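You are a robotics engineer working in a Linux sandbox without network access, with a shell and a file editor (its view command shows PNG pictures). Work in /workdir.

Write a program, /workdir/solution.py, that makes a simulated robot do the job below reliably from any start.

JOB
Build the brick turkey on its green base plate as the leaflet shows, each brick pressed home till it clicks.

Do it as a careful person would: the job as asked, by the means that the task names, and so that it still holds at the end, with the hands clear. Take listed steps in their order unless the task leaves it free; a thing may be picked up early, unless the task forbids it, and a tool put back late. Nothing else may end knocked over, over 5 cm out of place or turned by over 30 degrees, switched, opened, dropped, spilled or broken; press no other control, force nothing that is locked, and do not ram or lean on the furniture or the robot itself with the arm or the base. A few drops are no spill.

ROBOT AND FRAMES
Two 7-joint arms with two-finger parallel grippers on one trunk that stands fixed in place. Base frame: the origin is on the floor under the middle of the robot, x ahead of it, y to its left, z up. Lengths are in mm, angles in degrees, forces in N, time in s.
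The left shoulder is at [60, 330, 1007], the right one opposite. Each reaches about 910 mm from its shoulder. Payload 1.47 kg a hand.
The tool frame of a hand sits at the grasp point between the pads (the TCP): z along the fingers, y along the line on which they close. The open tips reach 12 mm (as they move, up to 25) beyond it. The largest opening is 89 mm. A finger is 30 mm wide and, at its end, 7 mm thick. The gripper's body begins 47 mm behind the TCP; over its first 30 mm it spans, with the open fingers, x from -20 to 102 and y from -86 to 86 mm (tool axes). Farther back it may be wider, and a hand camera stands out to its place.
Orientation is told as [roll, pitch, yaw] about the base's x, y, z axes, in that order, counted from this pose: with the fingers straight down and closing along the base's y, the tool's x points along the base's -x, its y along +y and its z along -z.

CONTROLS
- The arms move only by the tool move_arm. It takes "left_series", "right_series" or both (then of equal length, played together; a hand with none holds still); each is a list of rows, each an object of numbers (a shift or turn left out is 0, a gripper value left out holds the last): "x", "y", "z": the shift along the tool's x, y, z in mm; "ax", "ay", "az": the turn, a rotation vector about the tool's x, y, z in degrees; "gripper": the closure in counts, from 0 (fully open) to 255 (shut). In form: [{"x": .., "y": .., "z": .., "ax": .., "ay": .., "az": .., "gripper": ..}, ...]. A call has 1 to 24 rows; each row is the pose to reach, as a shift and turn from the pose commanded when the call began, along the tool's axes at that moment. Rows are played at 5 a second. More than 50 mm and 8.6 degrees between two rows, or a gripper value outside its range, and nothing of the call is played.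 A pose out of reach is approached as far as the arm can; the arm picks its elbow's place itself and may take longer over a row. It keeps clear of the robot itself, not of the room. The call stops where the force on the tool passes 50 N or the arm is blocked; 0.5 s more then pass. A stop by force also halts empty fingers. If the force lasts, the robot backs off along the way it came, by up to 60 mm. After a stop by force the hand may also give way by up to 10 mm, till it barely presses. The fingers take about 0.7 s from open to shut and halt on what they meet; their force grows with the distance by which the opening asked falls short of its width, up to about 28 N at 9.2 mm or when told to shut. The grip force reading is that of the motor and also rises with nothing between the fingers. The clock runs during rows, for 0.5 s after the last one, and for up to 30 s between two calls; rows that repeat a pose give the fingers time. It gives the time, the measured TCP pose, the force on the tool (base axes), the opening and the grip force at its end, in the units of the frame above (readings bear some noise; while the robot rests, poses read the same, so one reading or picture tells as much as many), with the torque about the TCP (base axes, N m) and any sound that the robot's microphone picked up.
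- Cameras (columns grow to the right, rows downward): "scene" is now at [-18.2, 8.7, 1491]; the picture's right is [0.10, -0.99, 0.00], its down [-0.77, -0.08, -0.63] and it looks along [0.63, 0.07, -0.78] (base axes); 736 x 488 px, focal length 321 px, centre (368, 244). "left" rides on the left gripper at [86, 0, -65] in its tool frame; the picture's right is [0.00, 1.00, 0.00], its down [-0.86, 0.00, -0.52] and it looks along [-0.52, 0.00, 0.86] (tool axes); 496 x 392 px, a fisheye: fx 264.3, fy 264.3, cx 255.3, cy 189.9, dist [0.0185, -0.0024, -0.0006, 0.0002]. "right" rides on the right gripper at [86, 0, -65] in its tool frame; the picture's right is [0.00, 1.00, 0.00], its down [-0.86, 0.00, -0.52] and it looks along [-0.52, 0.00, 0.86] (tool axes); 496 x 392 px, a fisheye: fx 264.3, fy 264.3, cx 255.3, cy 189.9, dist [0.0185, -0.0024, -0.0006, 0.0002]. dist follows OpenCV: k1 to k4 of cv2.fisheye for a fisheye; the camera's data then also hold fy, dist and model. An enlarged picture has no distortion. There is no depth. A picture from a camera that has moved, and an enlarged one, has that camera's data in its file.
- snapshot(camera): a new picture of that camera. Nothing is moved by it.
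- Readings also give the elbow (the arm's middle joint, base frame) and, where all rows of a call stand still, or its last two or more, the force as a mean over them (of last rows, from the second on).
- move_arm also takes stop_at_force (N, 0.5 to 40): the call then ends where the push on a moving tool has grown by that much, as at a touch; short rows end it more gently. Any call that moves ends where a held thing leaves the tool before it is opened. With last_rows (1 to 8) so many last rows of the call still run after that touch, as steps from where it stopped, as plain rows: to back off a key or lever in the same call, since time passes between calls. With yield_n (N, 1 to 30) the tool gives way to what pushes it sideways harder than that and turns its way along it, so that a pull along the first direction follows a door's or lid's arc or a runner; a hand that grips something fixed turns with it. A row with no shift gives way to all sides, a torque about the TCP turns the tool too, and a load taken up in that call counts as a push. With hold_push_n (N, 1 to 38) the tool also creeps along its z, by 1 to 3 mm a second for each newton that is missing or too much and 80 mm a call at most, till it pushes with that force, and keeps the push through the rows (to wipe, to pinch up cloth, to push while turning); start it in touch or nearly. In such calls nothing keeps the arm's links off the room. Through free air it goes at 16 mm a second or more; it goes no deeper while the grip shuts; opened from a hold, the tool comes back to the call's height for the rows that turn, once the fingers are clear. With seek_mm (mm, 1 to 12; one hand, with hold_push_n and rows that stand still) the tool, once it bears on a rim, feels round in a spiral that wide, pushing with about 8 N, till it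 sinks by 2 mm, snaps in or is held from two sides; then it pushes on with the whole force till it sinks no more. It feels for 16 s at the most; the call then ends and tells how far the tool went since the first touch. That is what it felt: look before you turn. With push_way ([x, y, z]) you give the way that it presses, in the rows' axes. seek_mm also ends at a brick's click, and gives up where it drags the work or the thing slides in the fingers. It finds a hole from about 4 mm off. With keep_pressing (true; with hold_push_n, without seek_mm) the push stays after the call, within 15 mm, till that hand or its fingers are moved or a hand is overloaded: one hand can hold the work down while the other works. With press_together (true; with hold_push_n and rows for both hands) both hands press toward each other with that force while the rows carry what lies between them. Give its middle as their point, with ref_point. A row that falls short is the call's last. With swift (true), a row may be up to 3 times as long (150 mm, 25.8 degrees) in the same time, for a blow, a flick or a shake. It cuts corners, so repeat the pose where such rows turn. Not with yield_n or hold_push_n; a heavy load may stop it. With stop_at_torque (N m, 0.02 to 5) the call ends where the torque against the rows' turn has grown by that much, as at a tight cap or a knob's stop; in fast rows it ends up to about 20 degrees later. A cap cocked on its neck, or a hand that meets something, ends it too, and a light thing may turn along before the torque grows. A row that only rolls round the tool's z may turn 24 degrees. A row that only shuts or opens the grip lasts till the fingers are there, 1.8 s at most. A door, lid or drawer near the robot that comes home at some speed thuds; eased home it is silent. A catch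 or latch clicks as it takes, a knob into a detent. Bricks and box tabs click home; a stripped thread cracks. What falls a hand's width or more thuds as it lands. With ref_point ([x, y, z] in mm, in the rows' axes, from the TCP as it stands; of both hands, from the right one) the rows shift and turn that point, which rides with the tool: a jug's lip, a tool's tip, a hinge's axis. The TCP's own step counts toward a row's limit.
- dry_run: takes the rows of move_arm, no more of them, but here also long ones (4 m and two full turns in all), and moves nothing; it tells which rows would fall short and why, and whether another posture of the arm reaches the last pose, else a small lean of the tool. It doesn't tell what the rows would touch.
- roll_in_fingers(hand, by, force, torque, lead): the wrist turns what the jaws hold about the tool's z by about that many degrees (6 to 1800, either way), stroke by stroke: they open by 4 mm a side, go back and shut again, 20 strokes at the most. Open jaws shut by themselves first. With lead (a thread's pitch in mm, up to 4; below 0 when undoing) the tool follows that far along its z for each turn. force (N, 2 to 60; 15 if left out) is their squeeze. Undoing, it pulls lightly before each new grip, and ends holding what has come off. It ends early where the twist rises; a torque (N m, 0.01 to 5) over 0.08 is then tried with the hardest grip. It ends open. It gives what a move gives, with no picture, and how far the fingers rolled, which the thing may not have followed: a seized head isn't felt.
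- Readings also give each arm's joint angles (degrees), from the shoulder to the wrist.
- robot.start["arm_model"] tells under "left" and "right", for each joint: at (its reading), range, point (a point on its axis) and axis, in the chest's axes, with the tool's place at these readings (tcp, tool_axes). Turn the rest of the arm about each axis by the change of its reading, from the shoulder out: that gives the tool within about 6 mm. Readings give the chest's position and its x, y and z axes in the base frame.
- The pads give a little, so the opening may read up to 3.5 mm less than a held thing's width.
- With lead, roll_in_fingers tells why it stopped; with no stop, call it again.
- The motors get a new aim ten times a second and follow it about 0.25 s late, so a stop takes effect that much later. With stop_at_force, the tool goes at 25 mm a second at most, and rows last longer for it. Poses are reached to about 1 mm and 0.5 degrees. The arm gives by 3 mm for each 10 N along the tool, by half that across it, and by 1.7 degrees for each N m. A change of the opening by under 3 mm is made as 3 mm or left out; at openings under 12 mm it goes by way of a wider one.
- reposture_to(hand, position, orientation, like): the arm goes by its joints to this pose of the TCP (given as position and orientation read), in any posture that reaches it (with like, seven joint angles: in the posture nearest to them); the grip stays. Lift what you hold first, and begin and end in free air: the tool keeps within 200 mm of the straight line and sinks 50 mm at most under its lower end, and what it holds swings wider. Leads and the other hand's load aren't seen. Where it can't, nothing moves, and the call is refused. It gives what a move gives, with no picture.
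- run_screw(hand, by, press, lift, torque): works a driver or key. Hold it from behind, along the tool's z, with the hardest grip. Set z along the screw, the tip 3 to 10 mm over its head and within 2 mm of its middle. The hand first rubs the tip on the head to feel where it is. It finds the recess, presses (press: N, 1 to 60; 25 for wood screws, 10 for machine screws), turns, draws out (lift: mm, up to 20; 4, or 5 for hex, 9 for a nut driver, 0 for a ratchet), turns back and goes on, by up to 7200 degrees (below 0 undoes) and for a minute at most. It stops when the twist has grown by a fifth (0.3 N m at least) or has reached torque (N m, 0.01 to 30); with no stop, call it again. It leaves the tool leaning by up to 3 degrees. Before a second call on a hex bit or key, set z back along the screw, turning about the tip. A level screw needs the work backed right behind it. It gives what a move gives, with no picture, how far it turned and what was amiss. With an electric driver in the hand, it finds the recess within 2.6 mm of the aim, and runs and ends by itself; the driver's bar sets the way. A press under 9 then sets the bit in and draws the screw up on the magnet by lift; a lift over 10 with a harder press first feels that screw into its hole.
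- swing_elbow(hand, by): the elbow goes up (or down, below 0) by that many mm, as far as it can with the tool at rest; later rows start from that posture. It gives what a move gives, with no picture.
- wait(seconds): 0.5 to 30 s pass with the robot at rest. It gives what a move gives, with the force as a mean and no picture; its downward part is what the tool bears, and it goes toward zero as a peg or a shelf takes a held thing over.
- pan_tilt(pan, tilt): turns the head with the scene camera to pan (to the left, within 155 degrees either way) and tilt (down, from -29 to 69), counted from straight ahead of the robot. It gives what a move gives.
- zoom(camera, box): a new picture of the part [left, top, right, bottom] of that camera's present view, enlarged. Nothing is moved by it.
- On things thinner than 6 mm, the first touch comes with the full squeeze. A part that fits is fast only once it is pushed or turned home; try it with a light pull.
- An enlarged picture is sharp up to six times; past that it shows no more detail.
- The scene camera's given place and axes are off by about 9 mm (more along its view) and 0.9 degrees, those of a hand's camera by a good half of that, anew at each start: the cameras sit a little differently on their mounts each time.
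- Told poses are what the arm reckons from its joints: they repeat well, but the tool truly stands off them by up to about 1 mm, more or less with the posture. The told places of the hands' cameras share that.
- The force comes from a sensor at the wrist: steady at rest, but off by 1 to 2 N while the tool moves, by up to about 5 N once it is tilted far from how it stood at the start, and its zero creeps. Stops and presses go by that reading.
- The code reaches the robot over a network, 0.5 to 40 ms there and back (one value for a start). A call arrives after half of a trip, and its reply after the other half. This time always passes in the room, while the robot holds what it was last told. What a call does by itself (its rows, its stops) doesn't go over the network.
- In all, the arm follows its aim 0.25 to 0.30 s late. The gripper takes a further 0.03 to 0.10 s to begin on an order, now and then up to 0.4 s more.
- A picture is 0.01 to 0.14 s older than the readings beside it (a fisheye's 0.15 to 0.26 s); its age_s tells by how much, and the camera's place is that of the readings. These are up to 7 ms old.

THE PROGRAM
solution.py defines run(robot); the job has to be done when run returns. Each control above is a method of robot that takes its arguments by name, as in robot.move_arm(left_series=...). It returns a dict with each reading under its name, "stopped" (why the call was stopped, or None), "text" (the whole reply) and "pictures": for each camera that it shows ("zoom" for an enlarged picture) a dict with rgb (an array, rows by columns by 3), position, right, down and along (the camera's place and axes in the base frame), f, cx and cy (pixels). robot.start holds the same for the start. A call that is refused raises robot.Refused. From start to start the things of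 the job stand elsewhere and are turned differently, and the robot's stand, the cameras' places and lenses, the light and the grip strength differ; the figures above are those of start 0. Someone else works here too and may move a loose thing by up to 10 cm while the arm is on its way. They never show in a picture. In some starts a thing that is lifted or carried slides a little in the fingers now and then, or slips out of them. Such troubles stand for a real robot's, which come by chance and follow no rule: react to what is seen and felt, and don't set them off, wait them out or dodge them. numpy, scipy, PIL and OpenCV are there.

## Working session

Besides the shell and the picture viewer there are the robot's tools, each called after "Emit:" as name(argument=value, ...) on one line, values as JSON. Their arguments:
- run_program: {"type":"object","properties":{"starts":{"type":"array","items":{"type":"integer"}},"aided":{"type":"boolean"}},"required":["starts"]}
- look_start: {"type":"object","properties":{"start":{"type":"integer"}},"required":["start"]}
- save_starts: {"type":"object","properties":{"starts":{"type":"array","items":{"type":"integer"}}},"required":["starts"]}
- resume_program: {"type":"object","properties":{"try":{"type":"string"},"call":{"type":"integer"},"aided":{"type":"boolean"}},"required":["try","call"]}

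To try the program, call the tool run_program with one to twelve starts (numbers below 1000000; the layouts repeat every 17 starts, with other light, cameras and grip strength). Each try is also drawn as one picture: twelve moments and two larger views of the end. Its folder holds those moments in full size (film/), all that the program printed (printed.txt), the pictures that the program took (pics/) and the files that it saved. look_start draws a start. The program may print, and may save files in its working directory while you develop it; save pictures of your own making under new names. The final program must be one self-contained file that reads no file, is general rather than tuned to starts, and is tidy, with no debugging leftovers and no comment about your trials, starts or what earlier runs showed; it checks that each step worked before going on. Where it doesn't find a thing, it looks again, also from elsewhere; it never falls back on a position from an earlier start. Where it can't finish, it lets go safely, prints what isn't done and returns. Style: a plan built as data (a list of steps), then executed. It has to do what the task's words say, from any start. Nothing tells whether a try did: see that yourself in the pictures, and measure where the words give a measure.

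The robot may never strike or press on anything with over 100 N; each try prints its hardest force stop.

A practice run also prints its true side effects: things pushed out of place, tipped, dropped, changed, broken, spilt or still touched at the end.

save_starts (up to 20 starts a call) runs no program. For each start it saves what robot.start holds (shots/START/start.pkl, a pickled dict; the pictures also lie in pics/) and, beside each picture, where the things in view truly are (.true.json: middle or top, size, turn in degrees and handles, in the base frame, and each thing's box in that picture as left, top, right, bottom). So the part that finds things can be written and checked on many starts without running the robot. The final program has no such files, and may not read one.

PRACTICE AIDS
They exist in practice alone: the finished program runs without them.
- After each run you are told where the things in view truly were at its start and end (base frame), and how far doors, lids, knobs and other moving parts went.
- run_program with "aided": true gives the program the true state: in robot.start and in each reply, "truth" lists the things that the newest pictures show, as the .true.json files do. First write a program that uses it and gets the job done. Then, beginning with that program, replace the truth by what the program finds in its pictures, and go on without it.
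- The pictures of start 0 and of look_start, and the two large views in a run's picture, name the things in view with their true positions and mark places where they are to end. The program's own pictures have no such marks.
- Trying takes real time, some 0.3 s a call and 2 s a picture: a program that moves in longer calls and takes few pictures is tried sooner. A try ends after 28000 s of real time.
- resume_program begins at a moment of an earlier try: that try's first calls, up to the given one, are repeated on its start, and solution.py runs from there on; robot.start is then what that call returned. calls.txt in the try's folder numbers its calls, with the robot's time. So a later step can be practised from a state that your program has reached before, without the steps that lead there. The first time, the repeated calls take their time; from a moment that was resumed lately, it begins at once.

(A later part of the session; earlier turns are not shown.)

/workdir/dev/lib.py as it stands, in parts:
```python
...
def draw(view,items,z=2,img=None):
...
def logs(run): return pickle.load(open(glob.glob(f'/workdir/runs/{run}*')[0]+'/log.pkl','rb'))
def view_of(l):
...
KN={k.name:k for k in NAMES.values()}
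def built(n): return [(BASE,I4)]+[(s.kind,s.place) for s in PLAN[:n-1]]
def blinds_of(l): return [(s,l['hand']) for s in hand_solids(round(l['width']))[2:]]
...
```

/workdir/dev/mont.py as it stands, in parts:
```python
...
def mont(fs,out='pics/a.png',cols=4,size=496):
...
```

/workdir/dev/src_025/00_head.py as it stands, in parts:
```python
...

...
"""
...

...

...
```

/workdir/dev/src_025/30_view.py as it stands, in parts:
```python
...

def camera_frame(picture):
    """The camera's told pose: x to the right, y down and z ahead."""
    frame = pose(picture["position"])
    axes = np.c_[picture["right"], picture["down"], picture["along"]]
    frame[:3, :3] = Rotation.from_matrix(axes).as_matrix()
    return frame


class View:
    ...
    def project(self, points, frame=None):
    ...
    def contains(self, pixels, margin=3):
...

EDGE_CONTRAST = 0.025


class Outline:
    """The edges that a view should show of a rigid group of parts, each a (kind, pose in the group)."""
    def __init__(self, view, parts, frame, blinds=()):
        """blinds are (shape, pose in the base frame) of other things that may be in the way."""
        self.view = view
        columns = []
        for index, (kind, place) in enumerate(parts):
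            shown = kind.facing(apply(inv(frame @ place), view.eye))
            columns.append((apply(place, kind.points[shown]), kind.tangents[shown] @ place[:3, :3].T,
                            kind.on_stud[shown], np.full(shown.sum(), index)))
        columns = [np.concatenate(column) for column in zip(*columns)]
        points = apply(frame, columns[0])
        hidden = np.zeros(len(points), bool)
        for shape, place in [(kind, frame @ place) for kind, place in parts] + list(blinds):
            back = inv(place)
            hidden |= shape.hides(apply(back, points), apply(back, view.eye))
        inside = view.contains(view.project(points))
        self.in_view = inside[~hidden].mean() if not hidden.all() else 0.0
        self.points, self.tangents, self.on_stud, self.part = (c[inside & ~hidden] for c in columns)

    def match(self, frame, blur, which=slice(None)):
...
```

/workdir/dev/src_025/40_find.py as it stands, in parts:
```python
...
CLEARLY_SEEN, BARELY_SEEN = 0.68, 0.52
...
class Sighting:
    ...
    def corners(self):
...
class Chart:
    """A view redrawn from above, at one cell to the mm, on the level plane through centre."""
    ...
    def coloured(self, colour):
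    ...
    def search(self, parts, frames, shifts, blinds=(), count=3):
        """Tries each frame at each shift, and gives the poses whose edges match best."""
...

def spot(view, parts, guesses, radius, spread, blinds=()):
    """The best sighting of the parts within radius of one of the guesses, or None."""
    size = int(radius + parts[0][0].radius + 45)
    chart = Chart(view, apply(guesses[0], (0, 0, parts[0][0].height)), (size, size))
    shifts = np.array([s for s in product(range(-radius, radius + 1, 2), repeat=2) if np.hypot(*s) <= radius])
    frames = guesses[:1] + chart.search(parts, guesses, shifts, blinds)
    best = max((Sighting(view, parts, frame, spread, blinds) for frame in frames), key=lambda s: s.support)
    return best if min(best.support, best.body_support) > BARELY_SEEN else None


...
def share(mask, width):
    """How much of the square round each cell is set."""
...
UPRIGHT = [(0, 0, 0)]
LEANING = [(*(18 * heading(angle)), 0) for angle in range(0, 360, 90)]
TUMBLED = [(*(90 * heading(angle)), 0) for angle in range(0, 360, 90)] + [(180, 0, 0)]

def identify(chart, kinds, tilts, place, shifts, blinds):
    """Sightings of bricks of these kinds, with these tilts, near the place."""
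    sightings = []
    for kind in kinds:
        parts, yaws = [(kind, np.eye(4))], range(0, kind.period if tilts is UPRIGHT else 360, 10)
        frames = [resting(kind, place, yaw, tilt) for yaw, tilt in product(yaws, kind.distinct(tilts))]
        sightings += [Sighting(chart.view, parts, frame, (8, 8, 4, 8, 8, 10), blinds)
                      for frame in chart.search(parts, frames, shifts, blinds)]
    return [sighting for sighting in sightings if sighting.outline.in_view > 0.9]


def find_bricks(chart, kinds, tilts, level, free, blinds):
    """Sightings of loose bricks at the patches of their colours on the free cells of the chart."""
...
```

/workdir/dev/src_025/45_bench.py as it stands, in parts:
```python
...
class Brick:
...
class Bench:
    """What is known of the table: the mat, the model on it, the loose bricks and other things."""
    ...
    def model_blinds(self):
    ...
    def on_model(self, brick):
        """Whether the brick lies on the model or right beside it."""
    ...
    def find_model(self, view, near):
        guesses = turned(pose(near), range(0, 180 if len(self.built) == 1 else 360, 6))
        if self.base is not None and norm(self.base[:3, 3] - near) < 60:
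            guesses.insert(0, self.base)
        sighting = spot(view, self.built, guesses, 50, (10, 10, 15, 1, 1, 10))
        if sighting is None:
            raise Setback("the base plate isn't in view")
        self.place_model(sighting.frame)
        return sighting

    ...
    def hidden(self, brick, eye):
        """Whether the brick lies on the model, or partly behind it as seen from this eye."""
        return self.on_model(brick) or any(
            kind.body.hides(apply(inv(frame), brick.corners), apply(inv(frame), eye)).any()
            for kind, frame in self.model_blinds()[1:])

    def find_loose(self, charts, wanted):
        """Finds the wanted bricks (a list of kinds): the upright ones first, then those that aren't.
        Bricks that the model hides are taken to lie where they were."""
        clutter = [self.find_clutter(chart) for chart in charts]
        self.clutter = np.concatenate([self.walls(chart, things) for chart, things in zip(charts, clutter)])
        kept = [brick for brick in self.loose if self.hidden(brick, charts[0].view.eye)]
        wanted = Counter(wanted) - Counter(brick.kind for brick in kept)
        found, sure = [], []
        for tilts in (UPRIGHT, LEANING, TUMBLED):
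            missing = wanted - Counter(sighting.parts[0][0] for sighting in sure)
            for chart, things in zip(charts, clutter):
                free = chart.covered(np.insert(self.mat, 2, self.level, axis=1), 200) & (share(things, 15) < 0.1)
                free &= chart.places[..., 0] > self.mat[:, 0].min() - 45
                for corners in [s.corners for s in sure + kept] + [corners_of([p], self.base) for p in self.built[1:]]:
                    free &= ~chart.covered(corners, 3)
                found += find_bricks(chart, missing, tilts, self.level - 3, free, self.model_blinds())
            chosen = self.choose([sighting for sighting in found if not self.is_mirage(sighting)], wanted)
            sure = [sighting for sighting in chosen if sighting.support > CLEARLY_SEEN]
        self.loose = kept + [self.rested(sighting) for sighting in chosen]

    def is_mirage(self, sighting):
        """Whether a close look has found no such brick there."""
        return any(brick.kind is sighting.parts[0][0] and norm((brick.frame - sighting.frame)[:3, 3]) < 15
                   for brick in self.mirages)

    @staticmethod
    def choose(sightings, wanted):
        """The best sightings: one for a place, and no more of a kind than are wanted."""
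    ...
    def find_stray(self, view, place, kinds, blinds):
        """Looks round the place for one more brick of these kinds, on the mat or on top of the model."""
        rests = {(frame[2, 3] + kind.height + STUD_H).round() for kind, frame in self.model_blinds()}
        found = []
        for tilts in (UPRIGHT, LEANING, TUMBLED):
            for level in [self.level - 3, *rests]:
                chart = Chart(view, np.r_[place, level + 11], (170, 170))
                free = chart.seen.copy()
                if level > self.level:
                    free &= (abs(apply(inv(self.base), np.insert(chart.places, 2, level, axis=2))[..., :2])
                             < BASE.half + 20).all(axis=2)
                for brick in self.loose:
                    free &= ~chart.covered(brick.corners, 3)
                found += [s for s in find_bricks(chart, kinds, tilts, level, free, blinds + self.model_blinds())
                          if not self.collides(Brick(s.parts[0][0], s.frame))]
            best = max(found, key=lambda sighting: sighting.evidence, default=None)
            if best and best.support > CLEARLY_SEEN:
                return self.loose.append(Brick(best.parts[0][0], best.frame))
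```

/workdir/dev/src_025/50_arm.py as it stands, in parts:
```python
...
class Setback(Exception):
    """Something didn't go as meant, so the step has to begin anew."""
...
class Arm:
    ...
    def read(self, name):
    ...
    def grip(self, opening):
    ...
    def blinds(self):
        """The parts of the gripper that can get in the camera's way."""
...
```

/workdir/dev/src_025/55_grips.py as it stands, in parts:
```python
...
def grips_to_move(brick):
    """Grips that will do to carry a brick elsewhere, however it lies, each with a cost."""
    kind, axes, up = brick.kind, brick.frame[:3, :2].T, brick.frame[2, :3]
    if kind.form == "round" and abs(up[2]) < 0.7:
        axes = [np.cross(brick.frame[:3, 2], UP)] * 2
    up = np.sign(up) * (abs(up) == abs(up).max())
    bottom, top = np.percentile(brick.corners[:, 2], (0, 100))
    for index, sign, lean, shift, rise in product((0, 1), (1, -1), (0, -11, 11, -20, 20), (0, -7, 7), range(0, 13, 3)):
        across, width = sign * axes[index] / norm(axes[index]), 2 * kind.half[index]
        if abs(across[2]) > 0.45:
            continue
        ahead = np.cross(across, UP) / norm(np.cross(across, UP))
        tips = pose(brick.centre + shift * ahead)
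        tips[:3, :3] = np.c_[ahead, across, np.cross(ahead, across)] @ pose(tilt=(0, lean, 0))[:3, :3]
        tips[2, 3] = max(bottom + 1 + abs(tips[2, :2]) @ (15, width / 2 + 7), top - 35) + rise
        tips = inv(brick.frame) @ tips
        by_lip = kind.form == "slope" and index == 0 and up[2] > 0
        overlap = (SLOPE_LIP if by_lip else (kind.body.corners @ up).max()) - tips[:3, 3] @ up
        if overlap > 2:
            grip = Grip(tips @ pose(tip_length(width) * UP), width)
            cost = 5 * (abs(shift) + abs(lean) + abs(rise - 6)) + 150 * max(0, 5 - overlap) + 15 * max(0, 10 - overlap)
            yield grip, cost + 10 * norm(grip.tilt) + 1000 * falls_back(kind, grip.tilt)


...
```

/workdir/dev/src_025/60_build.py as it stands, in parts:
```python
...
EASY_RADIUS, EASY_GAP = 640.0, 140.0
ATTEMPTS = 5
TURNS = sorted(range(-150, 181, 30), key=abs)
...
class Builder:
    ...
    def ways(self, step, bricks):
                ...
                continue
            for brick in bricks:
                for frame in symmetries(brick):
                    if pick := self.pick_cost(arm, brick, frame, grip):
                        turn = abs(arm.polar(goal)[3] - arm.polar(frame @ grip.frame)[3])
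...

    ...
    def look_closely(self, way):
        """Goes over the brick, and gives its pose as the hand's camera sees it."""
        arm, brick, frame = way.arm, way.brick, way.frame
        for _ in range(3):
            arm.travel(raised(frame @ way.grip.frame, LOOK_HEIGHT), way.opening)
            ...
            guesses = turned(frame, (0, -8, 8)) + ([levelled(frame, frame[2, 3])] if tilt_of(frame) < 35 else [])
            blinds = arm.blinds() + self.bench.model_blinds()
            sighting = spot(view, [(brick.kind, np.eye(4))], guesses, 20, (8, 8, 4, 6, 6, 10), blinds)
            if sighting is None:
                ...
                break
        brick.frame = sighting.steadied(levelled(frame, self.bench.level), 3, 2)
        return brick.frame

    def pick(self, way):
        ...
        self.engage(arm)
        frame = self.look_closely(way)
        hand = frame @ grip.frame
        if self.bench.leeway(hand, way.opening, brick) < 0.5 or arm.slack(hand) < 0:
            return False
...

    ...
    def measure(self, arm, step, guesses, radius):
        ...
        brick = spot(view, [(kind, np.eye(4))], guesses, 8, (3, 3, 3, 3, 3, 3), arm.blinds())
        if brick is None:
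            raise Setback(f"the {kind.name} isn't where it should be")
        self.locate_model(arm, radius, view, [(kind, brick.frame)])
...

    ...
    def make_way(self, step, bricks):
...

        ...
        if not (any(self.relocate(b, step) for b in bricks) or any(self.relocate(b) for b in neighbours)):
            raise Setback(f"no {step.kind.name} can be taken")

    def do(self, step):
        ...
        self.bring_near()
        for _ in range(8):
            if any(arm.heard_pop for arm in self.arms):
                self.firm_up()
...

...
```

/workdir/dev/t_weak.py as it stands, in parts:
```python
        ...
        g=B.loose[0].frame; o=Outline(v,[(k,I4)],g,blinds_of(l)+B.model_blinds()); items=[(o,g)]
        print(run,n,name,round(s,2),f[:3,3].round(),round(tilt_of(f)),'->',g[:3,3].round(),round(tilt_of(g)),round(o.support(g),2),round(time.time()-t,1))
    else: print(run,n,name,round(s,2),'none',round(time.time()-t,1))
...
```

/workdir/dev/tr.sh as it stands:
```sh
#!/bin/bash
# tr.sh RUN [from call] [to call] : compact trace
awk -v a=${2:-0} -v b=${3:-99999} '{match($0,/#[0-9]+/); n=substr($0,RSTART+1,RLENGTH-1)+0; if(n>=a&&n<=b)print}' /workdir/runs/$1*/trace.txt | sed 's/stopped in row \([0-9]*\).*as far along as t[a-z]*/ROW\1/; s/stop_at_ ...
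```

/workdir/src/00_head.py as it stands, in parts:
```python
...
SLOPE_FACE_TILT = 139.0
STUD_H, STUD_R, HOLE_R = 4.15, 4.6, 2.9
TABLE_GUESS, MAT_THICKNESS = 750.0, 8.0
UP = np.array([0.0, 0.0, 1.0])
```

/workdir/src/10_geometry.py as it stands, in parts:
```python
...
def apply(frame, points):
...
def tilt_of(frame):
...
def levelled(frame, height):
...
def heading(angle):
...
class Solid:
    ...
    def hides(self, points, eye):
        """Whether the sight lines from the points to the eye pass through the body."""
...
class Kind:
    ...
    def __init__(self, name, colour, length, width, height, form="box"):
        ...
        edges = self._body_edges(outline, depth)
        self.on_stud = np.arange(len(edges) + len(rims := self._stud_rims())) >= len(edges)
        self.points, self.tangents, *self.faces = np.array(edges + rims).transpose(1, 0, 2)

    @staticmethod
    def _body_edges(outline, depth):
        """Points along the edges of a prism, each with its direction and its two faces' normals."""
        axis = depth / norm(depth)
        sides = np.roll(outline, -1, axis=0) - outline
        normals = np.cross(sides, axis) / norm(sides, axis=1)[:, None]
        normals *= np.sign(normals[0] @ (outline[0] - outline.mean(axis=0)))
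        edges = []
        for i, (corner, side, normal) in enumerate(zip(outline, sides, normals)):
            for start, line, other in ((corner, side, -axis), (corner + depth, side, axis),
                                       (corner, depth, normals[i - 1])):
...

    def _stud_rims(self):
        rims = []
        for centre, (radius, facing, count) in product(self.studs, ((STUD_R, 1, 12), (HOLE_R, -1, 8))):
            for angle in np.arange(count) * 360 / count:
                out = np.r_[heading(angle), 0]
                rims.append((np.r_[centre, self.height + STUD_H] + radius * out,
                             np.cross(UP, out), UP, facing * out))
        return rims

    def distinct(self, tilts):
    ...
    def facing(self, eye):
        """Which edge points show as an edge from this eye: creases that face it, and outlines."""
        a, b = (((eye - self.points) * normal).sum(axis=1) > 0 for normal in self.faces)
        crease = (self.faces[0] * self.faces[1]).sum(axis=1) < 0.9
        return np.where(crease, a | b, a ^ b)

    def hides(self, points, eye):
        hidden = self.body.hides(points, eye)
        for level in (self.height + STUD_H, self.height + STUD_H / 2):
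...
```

View /workdir/pics/a.png

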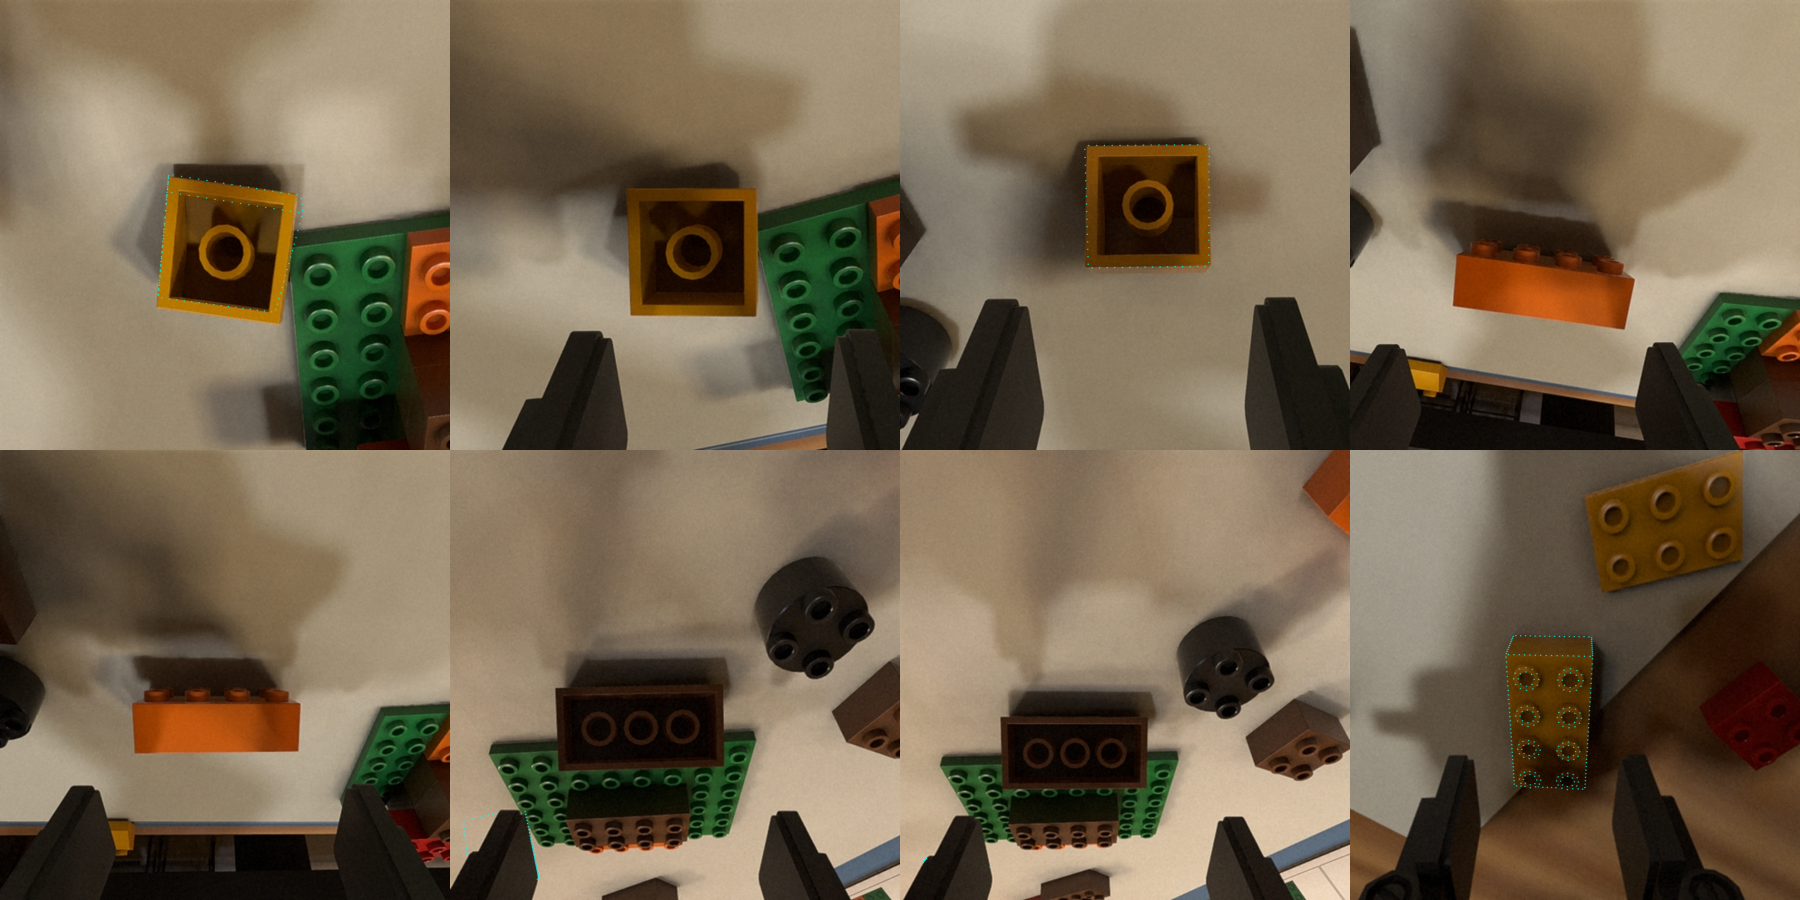

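```bash
cd /workdir/dev; cat > t_w2.py <<'E'
from lib import *
l=[l for l in logs('025_start35') if l['n']==558][0]; v=view_of(l)
im=cv2.resize(l['rgb'][:,:,::-1],None,fx=1,fy=1); print(im.shape)
g=l['rgb'][:,:,0].astype(float)
h,w=g.shape; cy=int(h*205/450); cx=int(w*247/450)
for prof in (g[cy-1:cy+2].mean(0),g[:,cx-1:cx+2].mean(1)):
    d=np.gradient(prof); pk=[i for i in range(1,len(d)-1) if abs(d[i])>6 and abs(d[i])>abs(d[i-1]) and abs(d[i])>=abs(d[i+1])]
    print([(i,round(d[i])) for i in pk])
for run,n in (('025_start35',341),('025_start35',335)):
  l=[l for l in logs(run) if l['n']==n][0]; v=view_of(l); name,_,f,s,b=l['spots'][0]; k=KN[name]
  ch=Chart(v,np.r_[f[:2,3],756],(170,170)); print(share(ch.coloured('orange'),23).max())
  for tl in (UPRIGHT,LEANING,TUMBLED):
    for s in find_bricks(ch,[k],tl,745,ch.seen.copy(),blinds_of(l)): print(n,len(tl),s.frame[:3,3].round(),round(tilt_of(s.frame)),round(s.support,2),round(s.body_support,2),round(s.evidence))
E
python3 t_w2.py; W=170 ./tr.sh 025_start35 325 350 | grep -v "move "
```

```text
(496, 496, 3)
[(13, 16), (204, 23), (217, -16), (225, -10), (244, 29), (252, -18), (259, -10), (290, 9), (293, 41), (301, -44), (325, 12), (328, 27), (341, -8)]
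[(153, -12), (160, 38), (172, -28), (198, 34), (205, -31), (213, -8), (217, -12), (245, 32), (253, -24), (280, 27), (293, 18)]
1.0
341 5 [658. 169. 786.] 170 0.6 0.61 16
1.0
335 4 [640. 173. 759.] 34 0.56 0.89 14
335 5 [639. 174. 770.] 173 0.52 0.54 3
[574 #325] survey
[582 #329] spot green base plate 8 ('0.85 0.88', [0.2, -0.0, -0.1, 0.0, 0.0, -0.0], '[597.4 18.9 748.9] yaw 97.8 tilt [0. 0.1]')
[582 #332] base [597.4 18.9 748.9] yaw 97.8 tilt [0. 0.1] level 748.15
[582 #332] loose yellow 2x4 brick [747.7 487. 748.3] yaw 177.2 tilt [ 0.3 -0.2]
[582 #332] loose yellow 2x3 plate [538.8 512.3 748.3] yaw 44.0 tilt [ 0.3 -0.2]
[582 #332] loose red 2x2 brick [691.2 572.8 741.5] yaw 7.5 tilt [ 0.6 -0.6]
[582 #332] loose brown 2x2 brick [691. 254.6 748.5] yaw -0.2 tilt [ 0.2 -1.1]
[582 #332] loose yellow sloped brick [496.2 243.6 746.4] yaw -0.3 tilt [ -0.3 -19.4]
[582 #332] loose yellow sloped brick [782.5 307. 748.4] yaw -118.2 tilt [-0.5 -0.2]
[582 #332] loose orange 2x4 brick [640.4 172.5 767.6] yaw 123.3 tilt [-161.8 -63.1]
[582 #332] loose black round brick [640.5 263.3 748.4] yaw 43.1 tilt [ 0.5 -0.9]
[582 #332] truth orange two-by-four brick [643.0, 173.0, 765.0] 94.0 128 [745.0, 784.0]
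[582 #332] truth orange two-by-four brick [572.0, -17.0, 805.0] 98.0 1 [793.0, 816.0]
[582 #332] relocate step 6 (orange 2x4 brick)
[582 #332] pick
[582 #332] way left orange 2x4 brick [640.4 172.5 767.6] yaw 123.3 tilt [-161.8 -63.1] cost 1498 opening 75.4
[600 #335] spot orange 2x4 brick 1 ('0.53 0.54', [-1.7, 1.8, 2.4, -0.0, 2.0, -13.4], '[638.8 174.3 770. ] yaw 141.0 tilt [-158.7 -68.7]')
[603 #338] spot orange 2x4 brick 1 ('0.54 0.58', [8.0, -2.5, 6.1, -8.8, -3.8, 11.1], '[646.7 171.8 776.1] yaw 110.7 tilt [172.2 42.4]')
[606 #341] spot orange 2x4 brick 1 ('0.60 0.61', [11.5, -2.3, 9.5, 8.5, -7.0, -10.1], '[658.2 169.5 785.6] yaw -19.5 tilt [-94.4 142.1]')
[612 #345] SETBACK in pick the fingers didn't close on the orange 2x4 brick
[612 #345] empty
[614 #346] survey
[617 #349] spot green base plate 8 ('0.85 0.88', [-0.1, 0.0, 0.1, -0.0, 0.0, -0.0], '[597.3 18.9 749. ] yaw 97.8 tilt [0. 0.1]')
```

```bash
cd /workdir && cp dev/src_025/00_head.py dev/src_025/10_geometry.py src/ && cat > dev/ed.py <<'E'
def sub(f,a,b,n=1):
    f='/workdir/src/'+f if not f.startswith('/') else f
    s=open(f).read(); assert s.count(a)==n,(f,a,s.count(a)); open(f,'w').write(s.replace(a,b))
E
cd dev && python3 - <<'E'
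from ed import sub
sub('00_head.py','STUD_H, STUD_R, HOLE_R = 4.15, 4.6, 2.9\n','STUD_H, STUD_R, HOLE_R = 4.15, 4.6, 2.9\nWALL, TUBE_R = 3.0, 6.55\n')
sub('10_geometry.py','''        self.on_stud = np.arange(len(edges) + len(rims := self._stud_rims())) >= len(edges)
        self.points, self.tangents, *self.faces = np.array(edges + rims).transpose(1, 0, 2)
''','''        rims = self._rims(self.studs, height + STUD_H, UP, STUD_R, HOLE_R)
        tubes = product(*[(row[1:] + row[:-1]) / 2 for row in cells])
        underside = self._rims(tubes, 0, -UP, TUBE_R, STUD_R)
        underside += [(point * np.r_[1 - WALL / self.half, 0], *rest) for point, *rest in edges if point[2] == 0]
        self.points, self.tangents, *self.faces = np.array(edges + rims + underside).transpose(1, 0, 2)
        self.detail = np.arange(len(self.points)) >= len(edges)
        self.surface = self.points[:len(edges + rims)]
''')
sub('10_geometry.py','''    def _stud_rims(self):
        rims = []
        for centre, (radius, facing, count) in product(self.studs, ((STUD_R, 1, 12), (HOLE_R, -1, 8))):
            for angle in np.arange(count) * 360 / count:
                out = np.r_[heading(angle), 0]
                rims.append((np.r_[centre, self.height + STUD_H] + radius * out,
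                             np.cross(UP, out), UP, facing * out))
        return rims
''','''    @staticmethod
    def _rims(centres, level, normal, outer, inner):
        """The same for the ends of hollow studs or tubes."""
        rims = []
        for centre, (radius, facing, count) in product(centres, ((outer, 1, 12), (inner, -1, 8))):
            for angle in np.arange(count) * 360 / count:
                out = np.r_[heading(angle), 0]
                rims.append((np.r_[centre, level] + radius * out, np.cross(UP, out), normal, facing * out))
        return rims
''')
sub('30_view.py','on_stud','detail',3)
sub('40_find.py','on_stud','detail')
sub('40_find.py','''TUMBLED = [(*(90 * heading(angle)), 0) for angle in range(0, 360, 90)] + [(180, 0, 0)]''',
'''TUMBLED = [(*(tilt * heading(angle)), 0) for tilt in (90, 132) for angle in range(0, 360, 90)] + [(180, 0, 0)]''')
sub('45_bench.py','kind.points','kind.surface',2)
sub('60_build.py','kind.points','kind.surface',1)
sub('45_bench.py','''            if best and best.support > CLEARLY_SEEN:
                return self.loose.append(Brick(best.parts[0][0], best.frame))''','''            if best and best.support > CLEARLY_SEEN and best.evidence > 15:
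                self.loose.append(Brick(best.parts[0][0], best.frame))
                return True
        return False''')
E
sed -i 's/kind\.points/kind.surface/g' mock.py; sed -i 's/round(o.support(g),2),round(time/round(o.support(g),2),len(o.points),round(time/' t_weak.py; python3 t_weak.py
```

```text
025_start35 483 yellow sloped brick 0.6 [627. 105. 748.] 41 -> [643. 107. 767.] 139 0.93 177 3.0
025_start35 486 yellow sloped brick 0.58 none 0.7
025_start35 558 yellow sloped brick 0.57 [672. 169. 748.] 8 -> [676. 168. 763.] 143 0.97 170 2.5
025_start35 335 orange 2x4 brick 0.53 none 4.4
025_start35 341 orange 2x4 brick 0.6 none 4.5
025_start24 160 brown 2x4 brick 0.65 [540.  83. 785.] 176 -> [506. -65. 760.] 18 0.62 63 3.0
025_start24 163 brown 2x4 brick 0.64 [537.  88. 787.] 172 -> [711.  15. 777.] 80 0.9 52 24.4
025_start23 289 yellow 2x4 brick 0.78 [565. 293. 749.] 1 -> [565. 293. 749.] 1 0.78 285 0.9
```

View /workdir/pics/a.png

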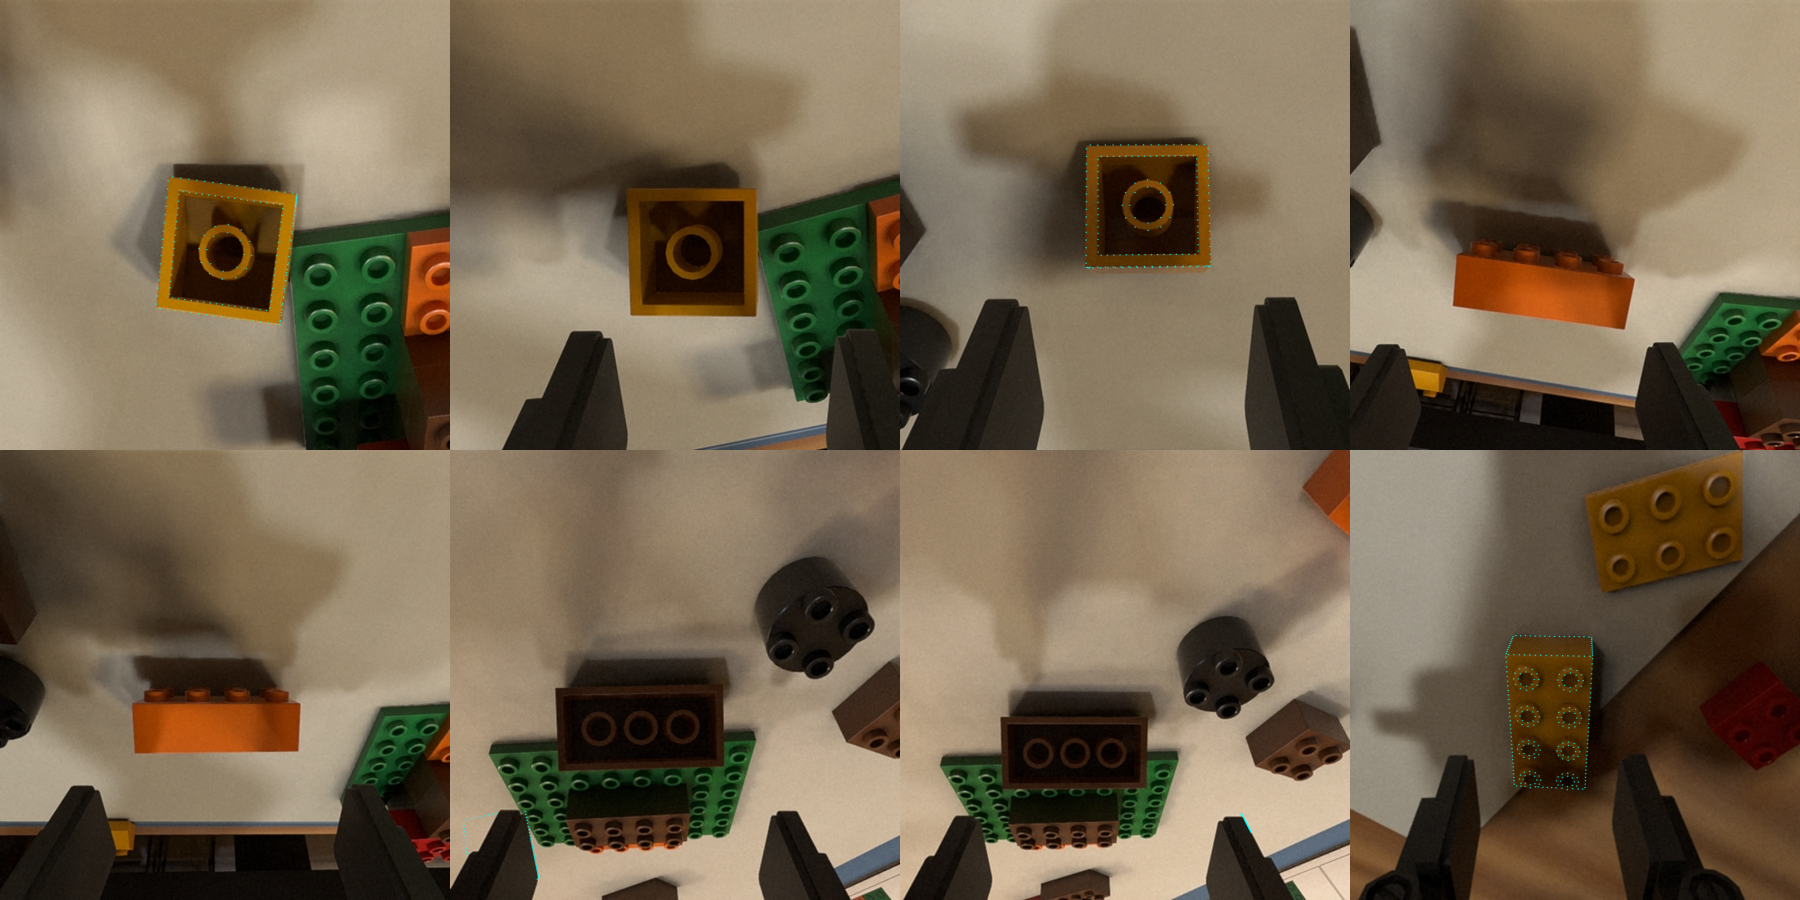

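```bash
cd /workdir/dev && python3 - <<'E'
from ed import sub
sub('30_view.py','''        hidden = np.zeros(len(points), bool)
        for shape, place in [(kind, frame @ place) for kind, place in parts] + list(blinds):
            back = inv(place)
            hidden |= shape.hides(apply(back, points), apply(back, view.eye))
        inside = view.contains(view.project(points))
        self.in_view = inside[~hidden].mean() if not hidden.all() else 0.0
        self.points, self.tangents, self.detail, self.part = (c[inside & ~hidden] for c in columns)
''','''        in_front = ~hidden_by([(kind, frame @ place) for kind, place in parts], points, view.eye)
        exposed = in_front & ~hidden_by(blinds, points, view.eye)
        shown = exposed & view.contains(view.project(points))
        self.in_view = shown.sum() > max(0.9 * exposed.sum(), 0.5 * in_front.sum())
        self.points, self.tangents, self.detail = (column[shown] for column in columns)
''')
sub('30_view.py','''        for index, (kind, place) in enumerate(parts):
            shown = kind.facing(apply(inv(frame @ place), view.eye))
            columns.append((apply(place, kind.points[shown]), kind.tangents[shown] @ place[:3, :3].T,
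                            kind.detail[shown], np.full(shown.sum(), index)))
''','''        for kind, place in parts:
            facing = kind.facing(apply(inv(frame @ place), view.eye))
            columns.append((apply(place, kind.points[facing]), kind.tangents[facing] @ place[:3, :3].T,
                            kind.detail[facing]))
''')
sub('30_view.py','''EDGE_CONTRAST = 0.025


class Outline:''','''def hidden_by(shapes, points, eye):
    """Which points lie behind one of the shapes, each a (shape, pose)."""
    hidden = np.zeros(len(points), bool)
    for shape, place in shapes:
        back = inv(place)
        hidden |= shape.hides(apply(back, points), apply(back, eye))
    return hidden


class Outline:''')
sub('30_view.py','''def camera_frame(picture):''','''EDGE_CONTRAST = 0.025


def camera_frame(picture):''')
sub('40_find.py','sighting.outline.in_view > 0.9]','sighting.outline.in_view]')
sub('45_bench.py',' and best.evidence > 15','')
sub('45_bench.py','''        return self.on_model(brick) or any(
            kind.body.hides(apply(inv(frame), brick.corners), apply(inv(frame), eye)).any()
            for kind, frame in self.model_blinds()[1:])''','''        return self.on_model(brick) or hidden_by(self.model_blinds()[1:], brick.corners, eye).any()''')
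E
grep -n "\.part\b\|in_view" ../src/*.py
cat > t_w2.py <<'E'
from lib import *
import time
ims=[]
for run,n in (('025_start35',483),('025_start35',486),('025_start35',558),('025_start35',335),('025_start35',341),('025_start24',160),('025_start24',163),('025_start23',289)):
    l=[l for l in logs(run) if l['n']==n][0]; v=view_of(l); name,_,f,s,b=l['spots'][0]; k=KN[name]; br=Brick(k,f)
    B=Bench(); B.base=l['base']; B.level=l['base'][2,3]; B.built=built(l['nbuilt']); t=time.time()
    place=np.r_[br.centre[:2],max(748,br.corners[:,2].min())]
    ch=Chart(v,br.centre,(100,100)); shifts=np.array([s for s in product(range(-24,25,2),repeat=2) if np.hypot(*s)<=24])
    S=[s for tl in (UPRIGHT,LEANING,TUMBLED) for s in identify(ch,[k],tl,place,shifts,blinds_of(l)+B.model_blinds())]
    S.sort(key=lambda s:-s.evidence); print(run,n,name,place.round(),round(time.time()-t,1),[(Brick(k,s.frame).centre.round().tolist(),round(tilt_of(s.frame)),round(s.support,2),round(s.evidence)) for s in S[:3]])
    ims.append(draw(v,[(S[0].outline,S[0].frame)]))
mont(ims,'/workdir/pics/a.png',cols=4,size=400)
E
python3 t_w2.py
```

```text
../src/30_view.py:86:        self.in_view = shown.sum() > max(0.9 * exposed.sum(), 0.5 * in_front.sum())
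../src/40_find.py:189:    return [sighting for sighting in sightings if sighting.outline.in_view]
025_start35 483 yellow sloped brick [633. 106. 748.] 2.4 [([637.0, 106.0, 760.0], 139, 0.95, 67), ([645.0, 106.0, 764.0], 162, 0.71, 37), ([641.0, 107.0, 759.0], 170, 0.72, 37)]
025_start35 486 yellow sloped brick [638. 106. 748.] 2.4 [([638.0, 106.0, 760.0], 141, 0.98, 71), ([638.0, 106.0, 760.0], 141, 0.98, 71), ([638.0, 106.0, 760.0], 141, 0.98, 71)]
025_start35 558 yellow sloped brick [673. 169. 748.] 2.6 [([671.0, 170.0, 755.0], 145, 0.97, 86), ([672.0, 170.0, 754.0], 155, 0.89, 67), ([672.0, 170.0, 754.0], 155, 0.89, 67)]
025_start35 335 orange 2x4 brick [638. 175. 748.] 2.2 [([641.0, 172.0, 766.0], 129, 0.64, 41), ([640.0, 171.0, 767.0], 134, 0.74, 39), ([641.0, 172.0, 766.0], 128, 0.61, 34)]
025_start35 341 orange 2x4 brick [660. 170. 759.] 2.0 [([680.0, 183.0, 789.0], 127, 0.63, 33), ([679.0, 185.0, 789.0], 127, 0.59, 20), ([676.0, 177.0, 791.0], 134, 0.64, 12)]
025_start24 160 brown 2x4 brick [540.  83. 760.] 1.8 [([541.0, 63.0, 766.0], 132, 0.96, 116), ([521.0, 96.0, 793.0], 130, 0.56, 6), ([525.0, 100.0, 795.0], 132, 0.47, -3)]
025_start24 163 brown 2x4 brick [538.  87. 761.] 1.8 [([541.0, 63.0, 766.0], 131, 0.94, 110), ([541.0, 63.0, 766.0], 131, 0.94, 110), ([537.0, 82.0, 780.0], 137, 0.63, 40)]
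025_start23 289 yellow 2x4 brick [565. 292. 748.] 2.1 [([565.0, 292.0, 758.0], 1, 0.78, 79), ([565.0, 292.0, 758.0], 1, 0.78, 79), ([552.0, 291.0, 765.0], 86, 0.5, -1)]
```

View /workdir/pics/a.png

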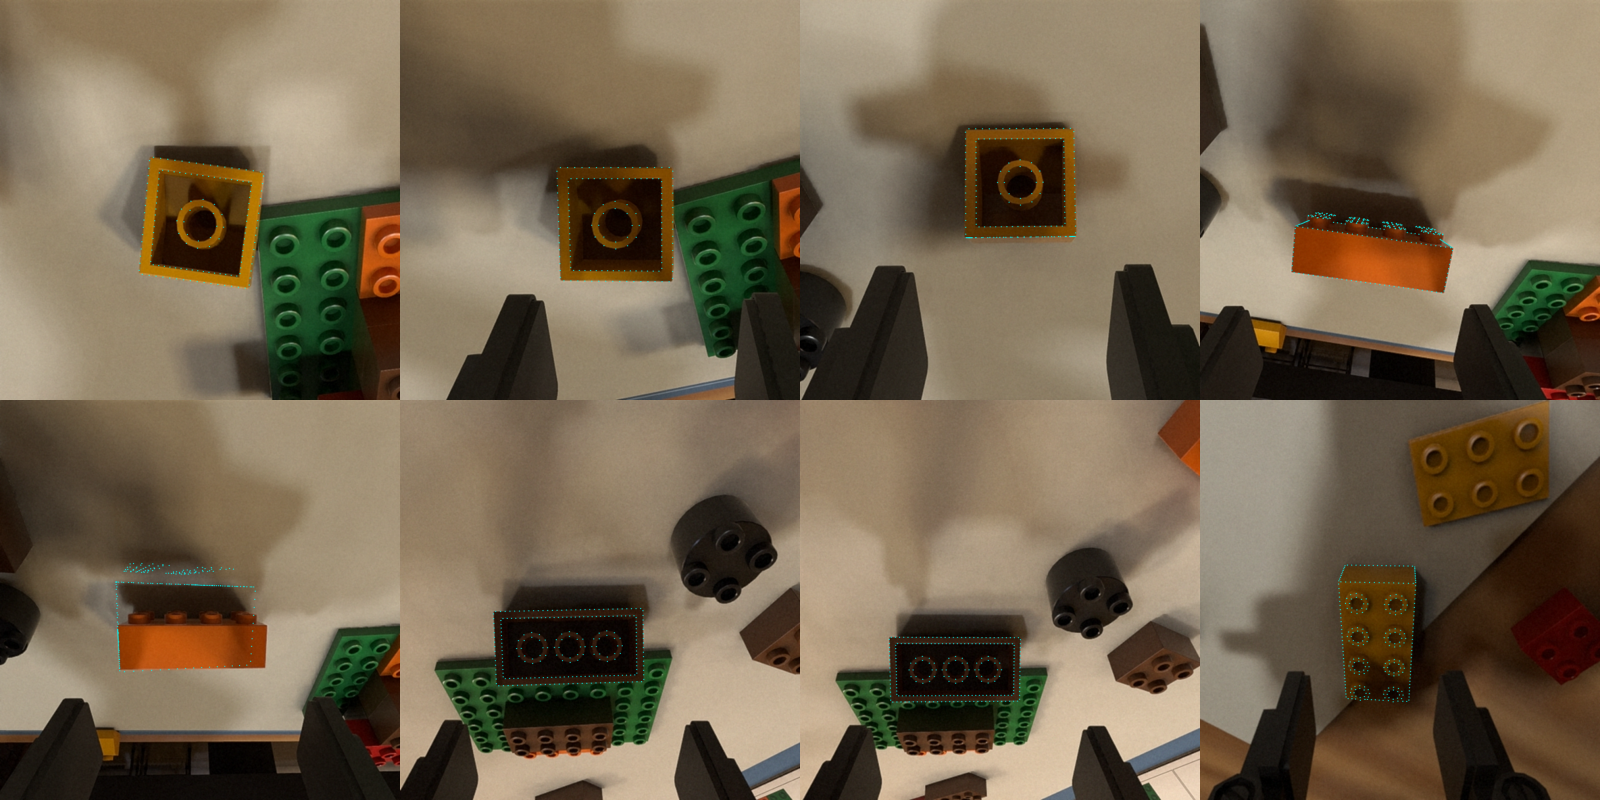

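```bash
cd /workdir/dev && python3 - <<'E'
from ed import sub
sub('10_geometry.py','''        """Which edge points show as an edge from this eye: creases that face it, and outlines."""
        a, b = (((eye - self.points) * normal).sum(axis=1) > 0 for normal in self.faces)
        crease = (self.faces[0] * self.faces[1]).sum(axis=1) < 0.9
        return np.where(crease, a | b, a ^ b)
''','''        """Which edge points show as an edge from this eye: creases that face it, and outlines.
        Studs and tubes don't, at a grazing angle."""
        sight = eye - self.points
        a, b = ((sight * normal).sum(axis=1) > 0 for normal in self.faces)
        crease = (self.faces[0] * self.faces[1]).sum(axis=1) < 0.9
        return np.where(crease, a | b, a ^ b) & ~(self.detail & (abs(sight[:, 2]) < 0.3 * norm(sight, axis=1)))
''')
sub('40_find.py','''    shifts = np.array([s for s in product(range(-radius, radius + 1, 2), repeat=2) if np.hypot(*s) <= radius])
    frames = guesses[:1] + chart.search(parts, guesses, shifts, blinds)
''','''    frames = guesses[:1] + chart.search(parts, guesses, disc(radius), blinds)
''')
sub('40_find.py','''def spot(view,''','''def disc(radius):
    return np.array([s for s in product(range(-radius, radius + 1, 2), repeat=2) if np.hypot(*s) <= radius])


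def spot(view,''')
sub('45_bench.py','''            if best and best.support > CLEARLY_SEEN:
                self.loose.append(Brick(best.parts[0][0], best.frame))
                return True
        return False''','''            if best and best.support > CLEARLY_SEEN:
                self.loose.append(Brick(best.parts[0][0], best.frame))
                return

    def reconsider(self, view, brick, blinds):
        """Tries all ways in which the brick could lie at its place. Returns whether one is clearly seen."""
        chart = Chart(view, brick.centre, (100, 100))
        place = np.r_[brick.centre[:2], max(self.level - 3, brick.corners[:, 2].min())]
        found = [sighting for tilts in (UPRIGHT, LEANING, TUMBLED)
                 for sighting in identify(chart, [brick.kind], tilts, place, disc(24), blinds)]
        best = max(found, key=lambda sighting: sighting.evidence, default=None)
        if seen := best is not None and best.support > CLEARLY_SEEN:
            brick.frame = best.frame
        return seen

    def dismiss(self, brick):
        """Takes the brick for a mirage, which only a close look may bring back."""
        self.loose.remove(brick)
        self.mirages.append(brick)''')
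sub('45_bench.py','''            chosen = self.choose([sighting for sighting in found if not self.is_mirage(sighting)], wanted)
''','''            chosen = self.choose([sighting for sighting in found if not self.is_mirage(sighting)], wanted)
''')
sub('45_bench.py','''        """Whether a close look has found no such brick there."""
        return any(brick.kind is sighting.parts[0][0] and norm((brick.frame - sighting.frame)[:3, 3]) < 15
                   for brick in self.mirages)
''','''        """Whether such a brick wasn't found there before, or may in truth lie on top of the model."""
        seen = Brick(sighting.parts[0][0], sighting.frame)
        return hidden_by(self.model_blinds()[1:], seen.corners, sighting.view.eye).any() or any(
            brick.kind is seen.kind and norm(brick.centre - seen.centre) < 15 for brick in self.mirages)
''')
sub('60_build.py','''        """Goes over the brick, and gives its pose as the hand's camera sees it."""
        arm, brick, frame = way.arm, way.brick, way.frame
''','''        """Goes over the brick, and gives its pose as the hand's camera sees it; None if it lies
        quite otherwise than was thought."""
        bench, arm, brick, frame = self.bench, way.arm, way.brick, way.frame
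''')
sub('60_build.py','''            blinds = arm.blinds() + self.bench.model_blinds()
''','''            blinds = arm.blinds() + bench.model_blinds()
''')
sub('60_build.py','''            if sighting is None:
                self.bench.loose.remove(brick)
                self.bench.mirages.append(brick)
''','''            if (sighting is None or sighting.support < CLEARLY_SEEN) and bench.reconsider(view, brick, blinds):
                return None
            if sighting is None:
                bench.dismiss(brick)
''')
sub('60_build.py','levelled(frame, self.bench.level), 3, 2)','levelled(frame, bench.level), 3, 2)')
sub('60_build.py','''        frame = self.look_closely(way)
        hand = frame @ grip.frame
''','''        if (frame := self.look_closely(way)) is None:
            return False
        hand = frame @ grip.frame
''')
sub('60_build.py','''        if brick is None:
            raise Setback(f"the {kind.name} isn't where it should be")''','''        if brick is None or brick.support < (CLEARLY_SEEN if arm.held and self.setbacks < 3 else 0):
            raise Setback(f"the {kind.name} isn't where it should be")''')
sub('60_build.py','''            raise Setback(f"no {step.kind.name} can be taken")''','''            for brick in bricks:
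                self.bench.dismiss(brick)
            raise Setback(f"no {step.kind.name} can be taken")''')
sub('60_build.py','ATTEMPTS = 5','ATTEMPTS = 8')
sub('60_build.py','for _ in range(8):\n            if any(arm.heard_pop','for _ in range(10):\n            if any(arm.heard_pop')
sub('55_grips.py','''    kind, axes, up = brick.kind, brick.frame[:3, :2].T, brick.frame[2, :3]
    if kind.form == "round" and abs(up[2]) < 0.7:
        axes = [np.cross(brick.frame[:3, 2], UP)] * 2
''','''    kind, axes, up = brick.kind, list(brick.frame[:3, :2].T), brick.frame[2, :3]
    if kind.form == "round":
        axes = [np.cross(brick.frame[:3, 2], UP)] if abs(up[2]) < 0.8 else axes + [np.add(*axes), np.subtract(*axes)]
''')
sub('55_grips.py','''    for index, sign, lean, shift, rise in product((0, 1), (1, -1), (0, -11, 11, -20, 20), (0, -7, 7), range(0, 13, 3)):
        across, width = sign * axes[index] / norm(axes[index]), 2 * kind.half[index]
''','''    leans, shifts, rises = (0, -11, 11, -20, 20, -28, 28), (0, -7, 7, -13, 13), range(0, 13, 3)
    for (index, axis), sign, lean, shift, rise in product(enumerate(axes), (1, -1), leans, shifts, rises):
        across, width = sign * axis / norm(axis), 2 * kind.half[index % 2]
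''')
sub('55_grips.py','''            cost = 5 * (abs(shift) + abs(lean) + abs(rise - 6)) + 150''','''            cost = shift ** 2 + 5 * (abs(lean) + abs(rise - 6)) + 150''')
E
sed -i 's/^    ims.append(draw(v,\[(S/    #/; s/^mont/#/' t_w2.py; python3 t_w2.py | cut -c1-150; W=170 ./tr.sh 025_start22 440 999 | grep -v "move " | grep -E "truth|loose|STRAY|SETB|base " | tail -12
```

```text
025_start35 483 yellow sloped brick [633. 106. 748.] 2.3 [([637.0, 106.0, 760.0], 139, 0.95, 67), ([645.0, 106.0, 764.0], 162, 0.71, 37), ([641.0, 107
025_start35 486 yellow sloped brick [638. 106. 748.] 2.2 [([638.0, 106.0, 760.0], 141, 0.98, 71), ([638.0, 106.0, 760.0], 141, 0.98, 71), ([638.0, 106
025_start35 558 yellow sloped brick [673. 169. 748.] 2.2 [([671.0, 170.0, 755.0], 145, 0.97, 86), ([672.0, 170.0, 754.0], 155, 0.89, 67), ([672.0, 170
025_start35 335 orange 2x4 brick [638. 175. 748.] 1.8 [([635.0, 172.0, 767.0], 34, 0.89, 58), ([642.0, 172.0, 766.0], 126, 0.97, 40), ([642.0, 172.0, 
025_start35 341 orange 2x4 brick [660. 170. 759.] 1.9 [([642.0, 172.0, 766.0], 126, 0.97, 40), ([642.0, 172.0, 766.0], 126, 0.97, 40), ([661.0, 176.0,
025_start24 160 brown 2x4 brick [540.  83. 760.] 1.7 [([541.0, 63.0, 766.0], 132, 0.96, 116), ([541.0, 63.0, 766.0], 132, 0.96, 116), ([527.0, 100.0, 
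025_start24 163 brown 2x4 brick [538.  87. 761.] 1.6 [([541.0, 63.0, 766.0], 131, 0.94, 110), ([541.0, 63.0, 766.0], 131, 0.94, 110), ([541.0, 81.0, 7
025_start23 289 yellow 2x4 brick [565. 292. 748.] 1.9 [([565.0, 292.0, 758.0], 1, 0.78, 79), ([565.0, 292.0, 758.0], 1, 0.78, 79), ([566.0, 291.0, 759
[824 #485] truth black round brick [479.0, -71.0, 773.0] 6.0 14 [757.0, 789.0]
[824 #485] SETBACK in do no black round brick can be taken
[824 #487] spot green base plate 15 ('0.65 0.63', [-0.1, 0.0, 0.1, 0.0, 0.0, 0.0], '[508.9 -34.6 749.6] yaw 6.1 tilt [0.3 0.1]')
[824 #490] base [508.9 -34.6 749.6] yaw 6.1 tilt [0.3 0.1] level 748.45
[824 #490] loose black round brick [481.9 -69. 761.5] yaw 6.6 tilt [ 4.3 -12.4]
[824 #490] truth black round brick [479.0, -71.0, 773.0] 6.0 14 [757.0, 789.0]
[824 #490] SETBACK in do no black round brick can be taken
[824 #492] spot green base plate 15 ('0.66 0.64', [0.2, -0.0, -0.2, -0.0, -0.0, -0.0], '[509.1 -34.7 749.4] yaw 6.1 tilt [0.3 0.1]')
[824 #495] base [509.1 -34.7 749.4] yaw 6.1 tilt [0.3 0.1] level 748.45
[824 #495] loose black round brick [481.9 -69. 761.5] yaw 6.6 tilt [ 4.3 -12.4]
[824 #495] truth black round brick [479.0, -71.0, 773.0] 6.0 14 [757.0, 789.0]
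[824 #495] SETBACK in do no black round brick can be taken
```

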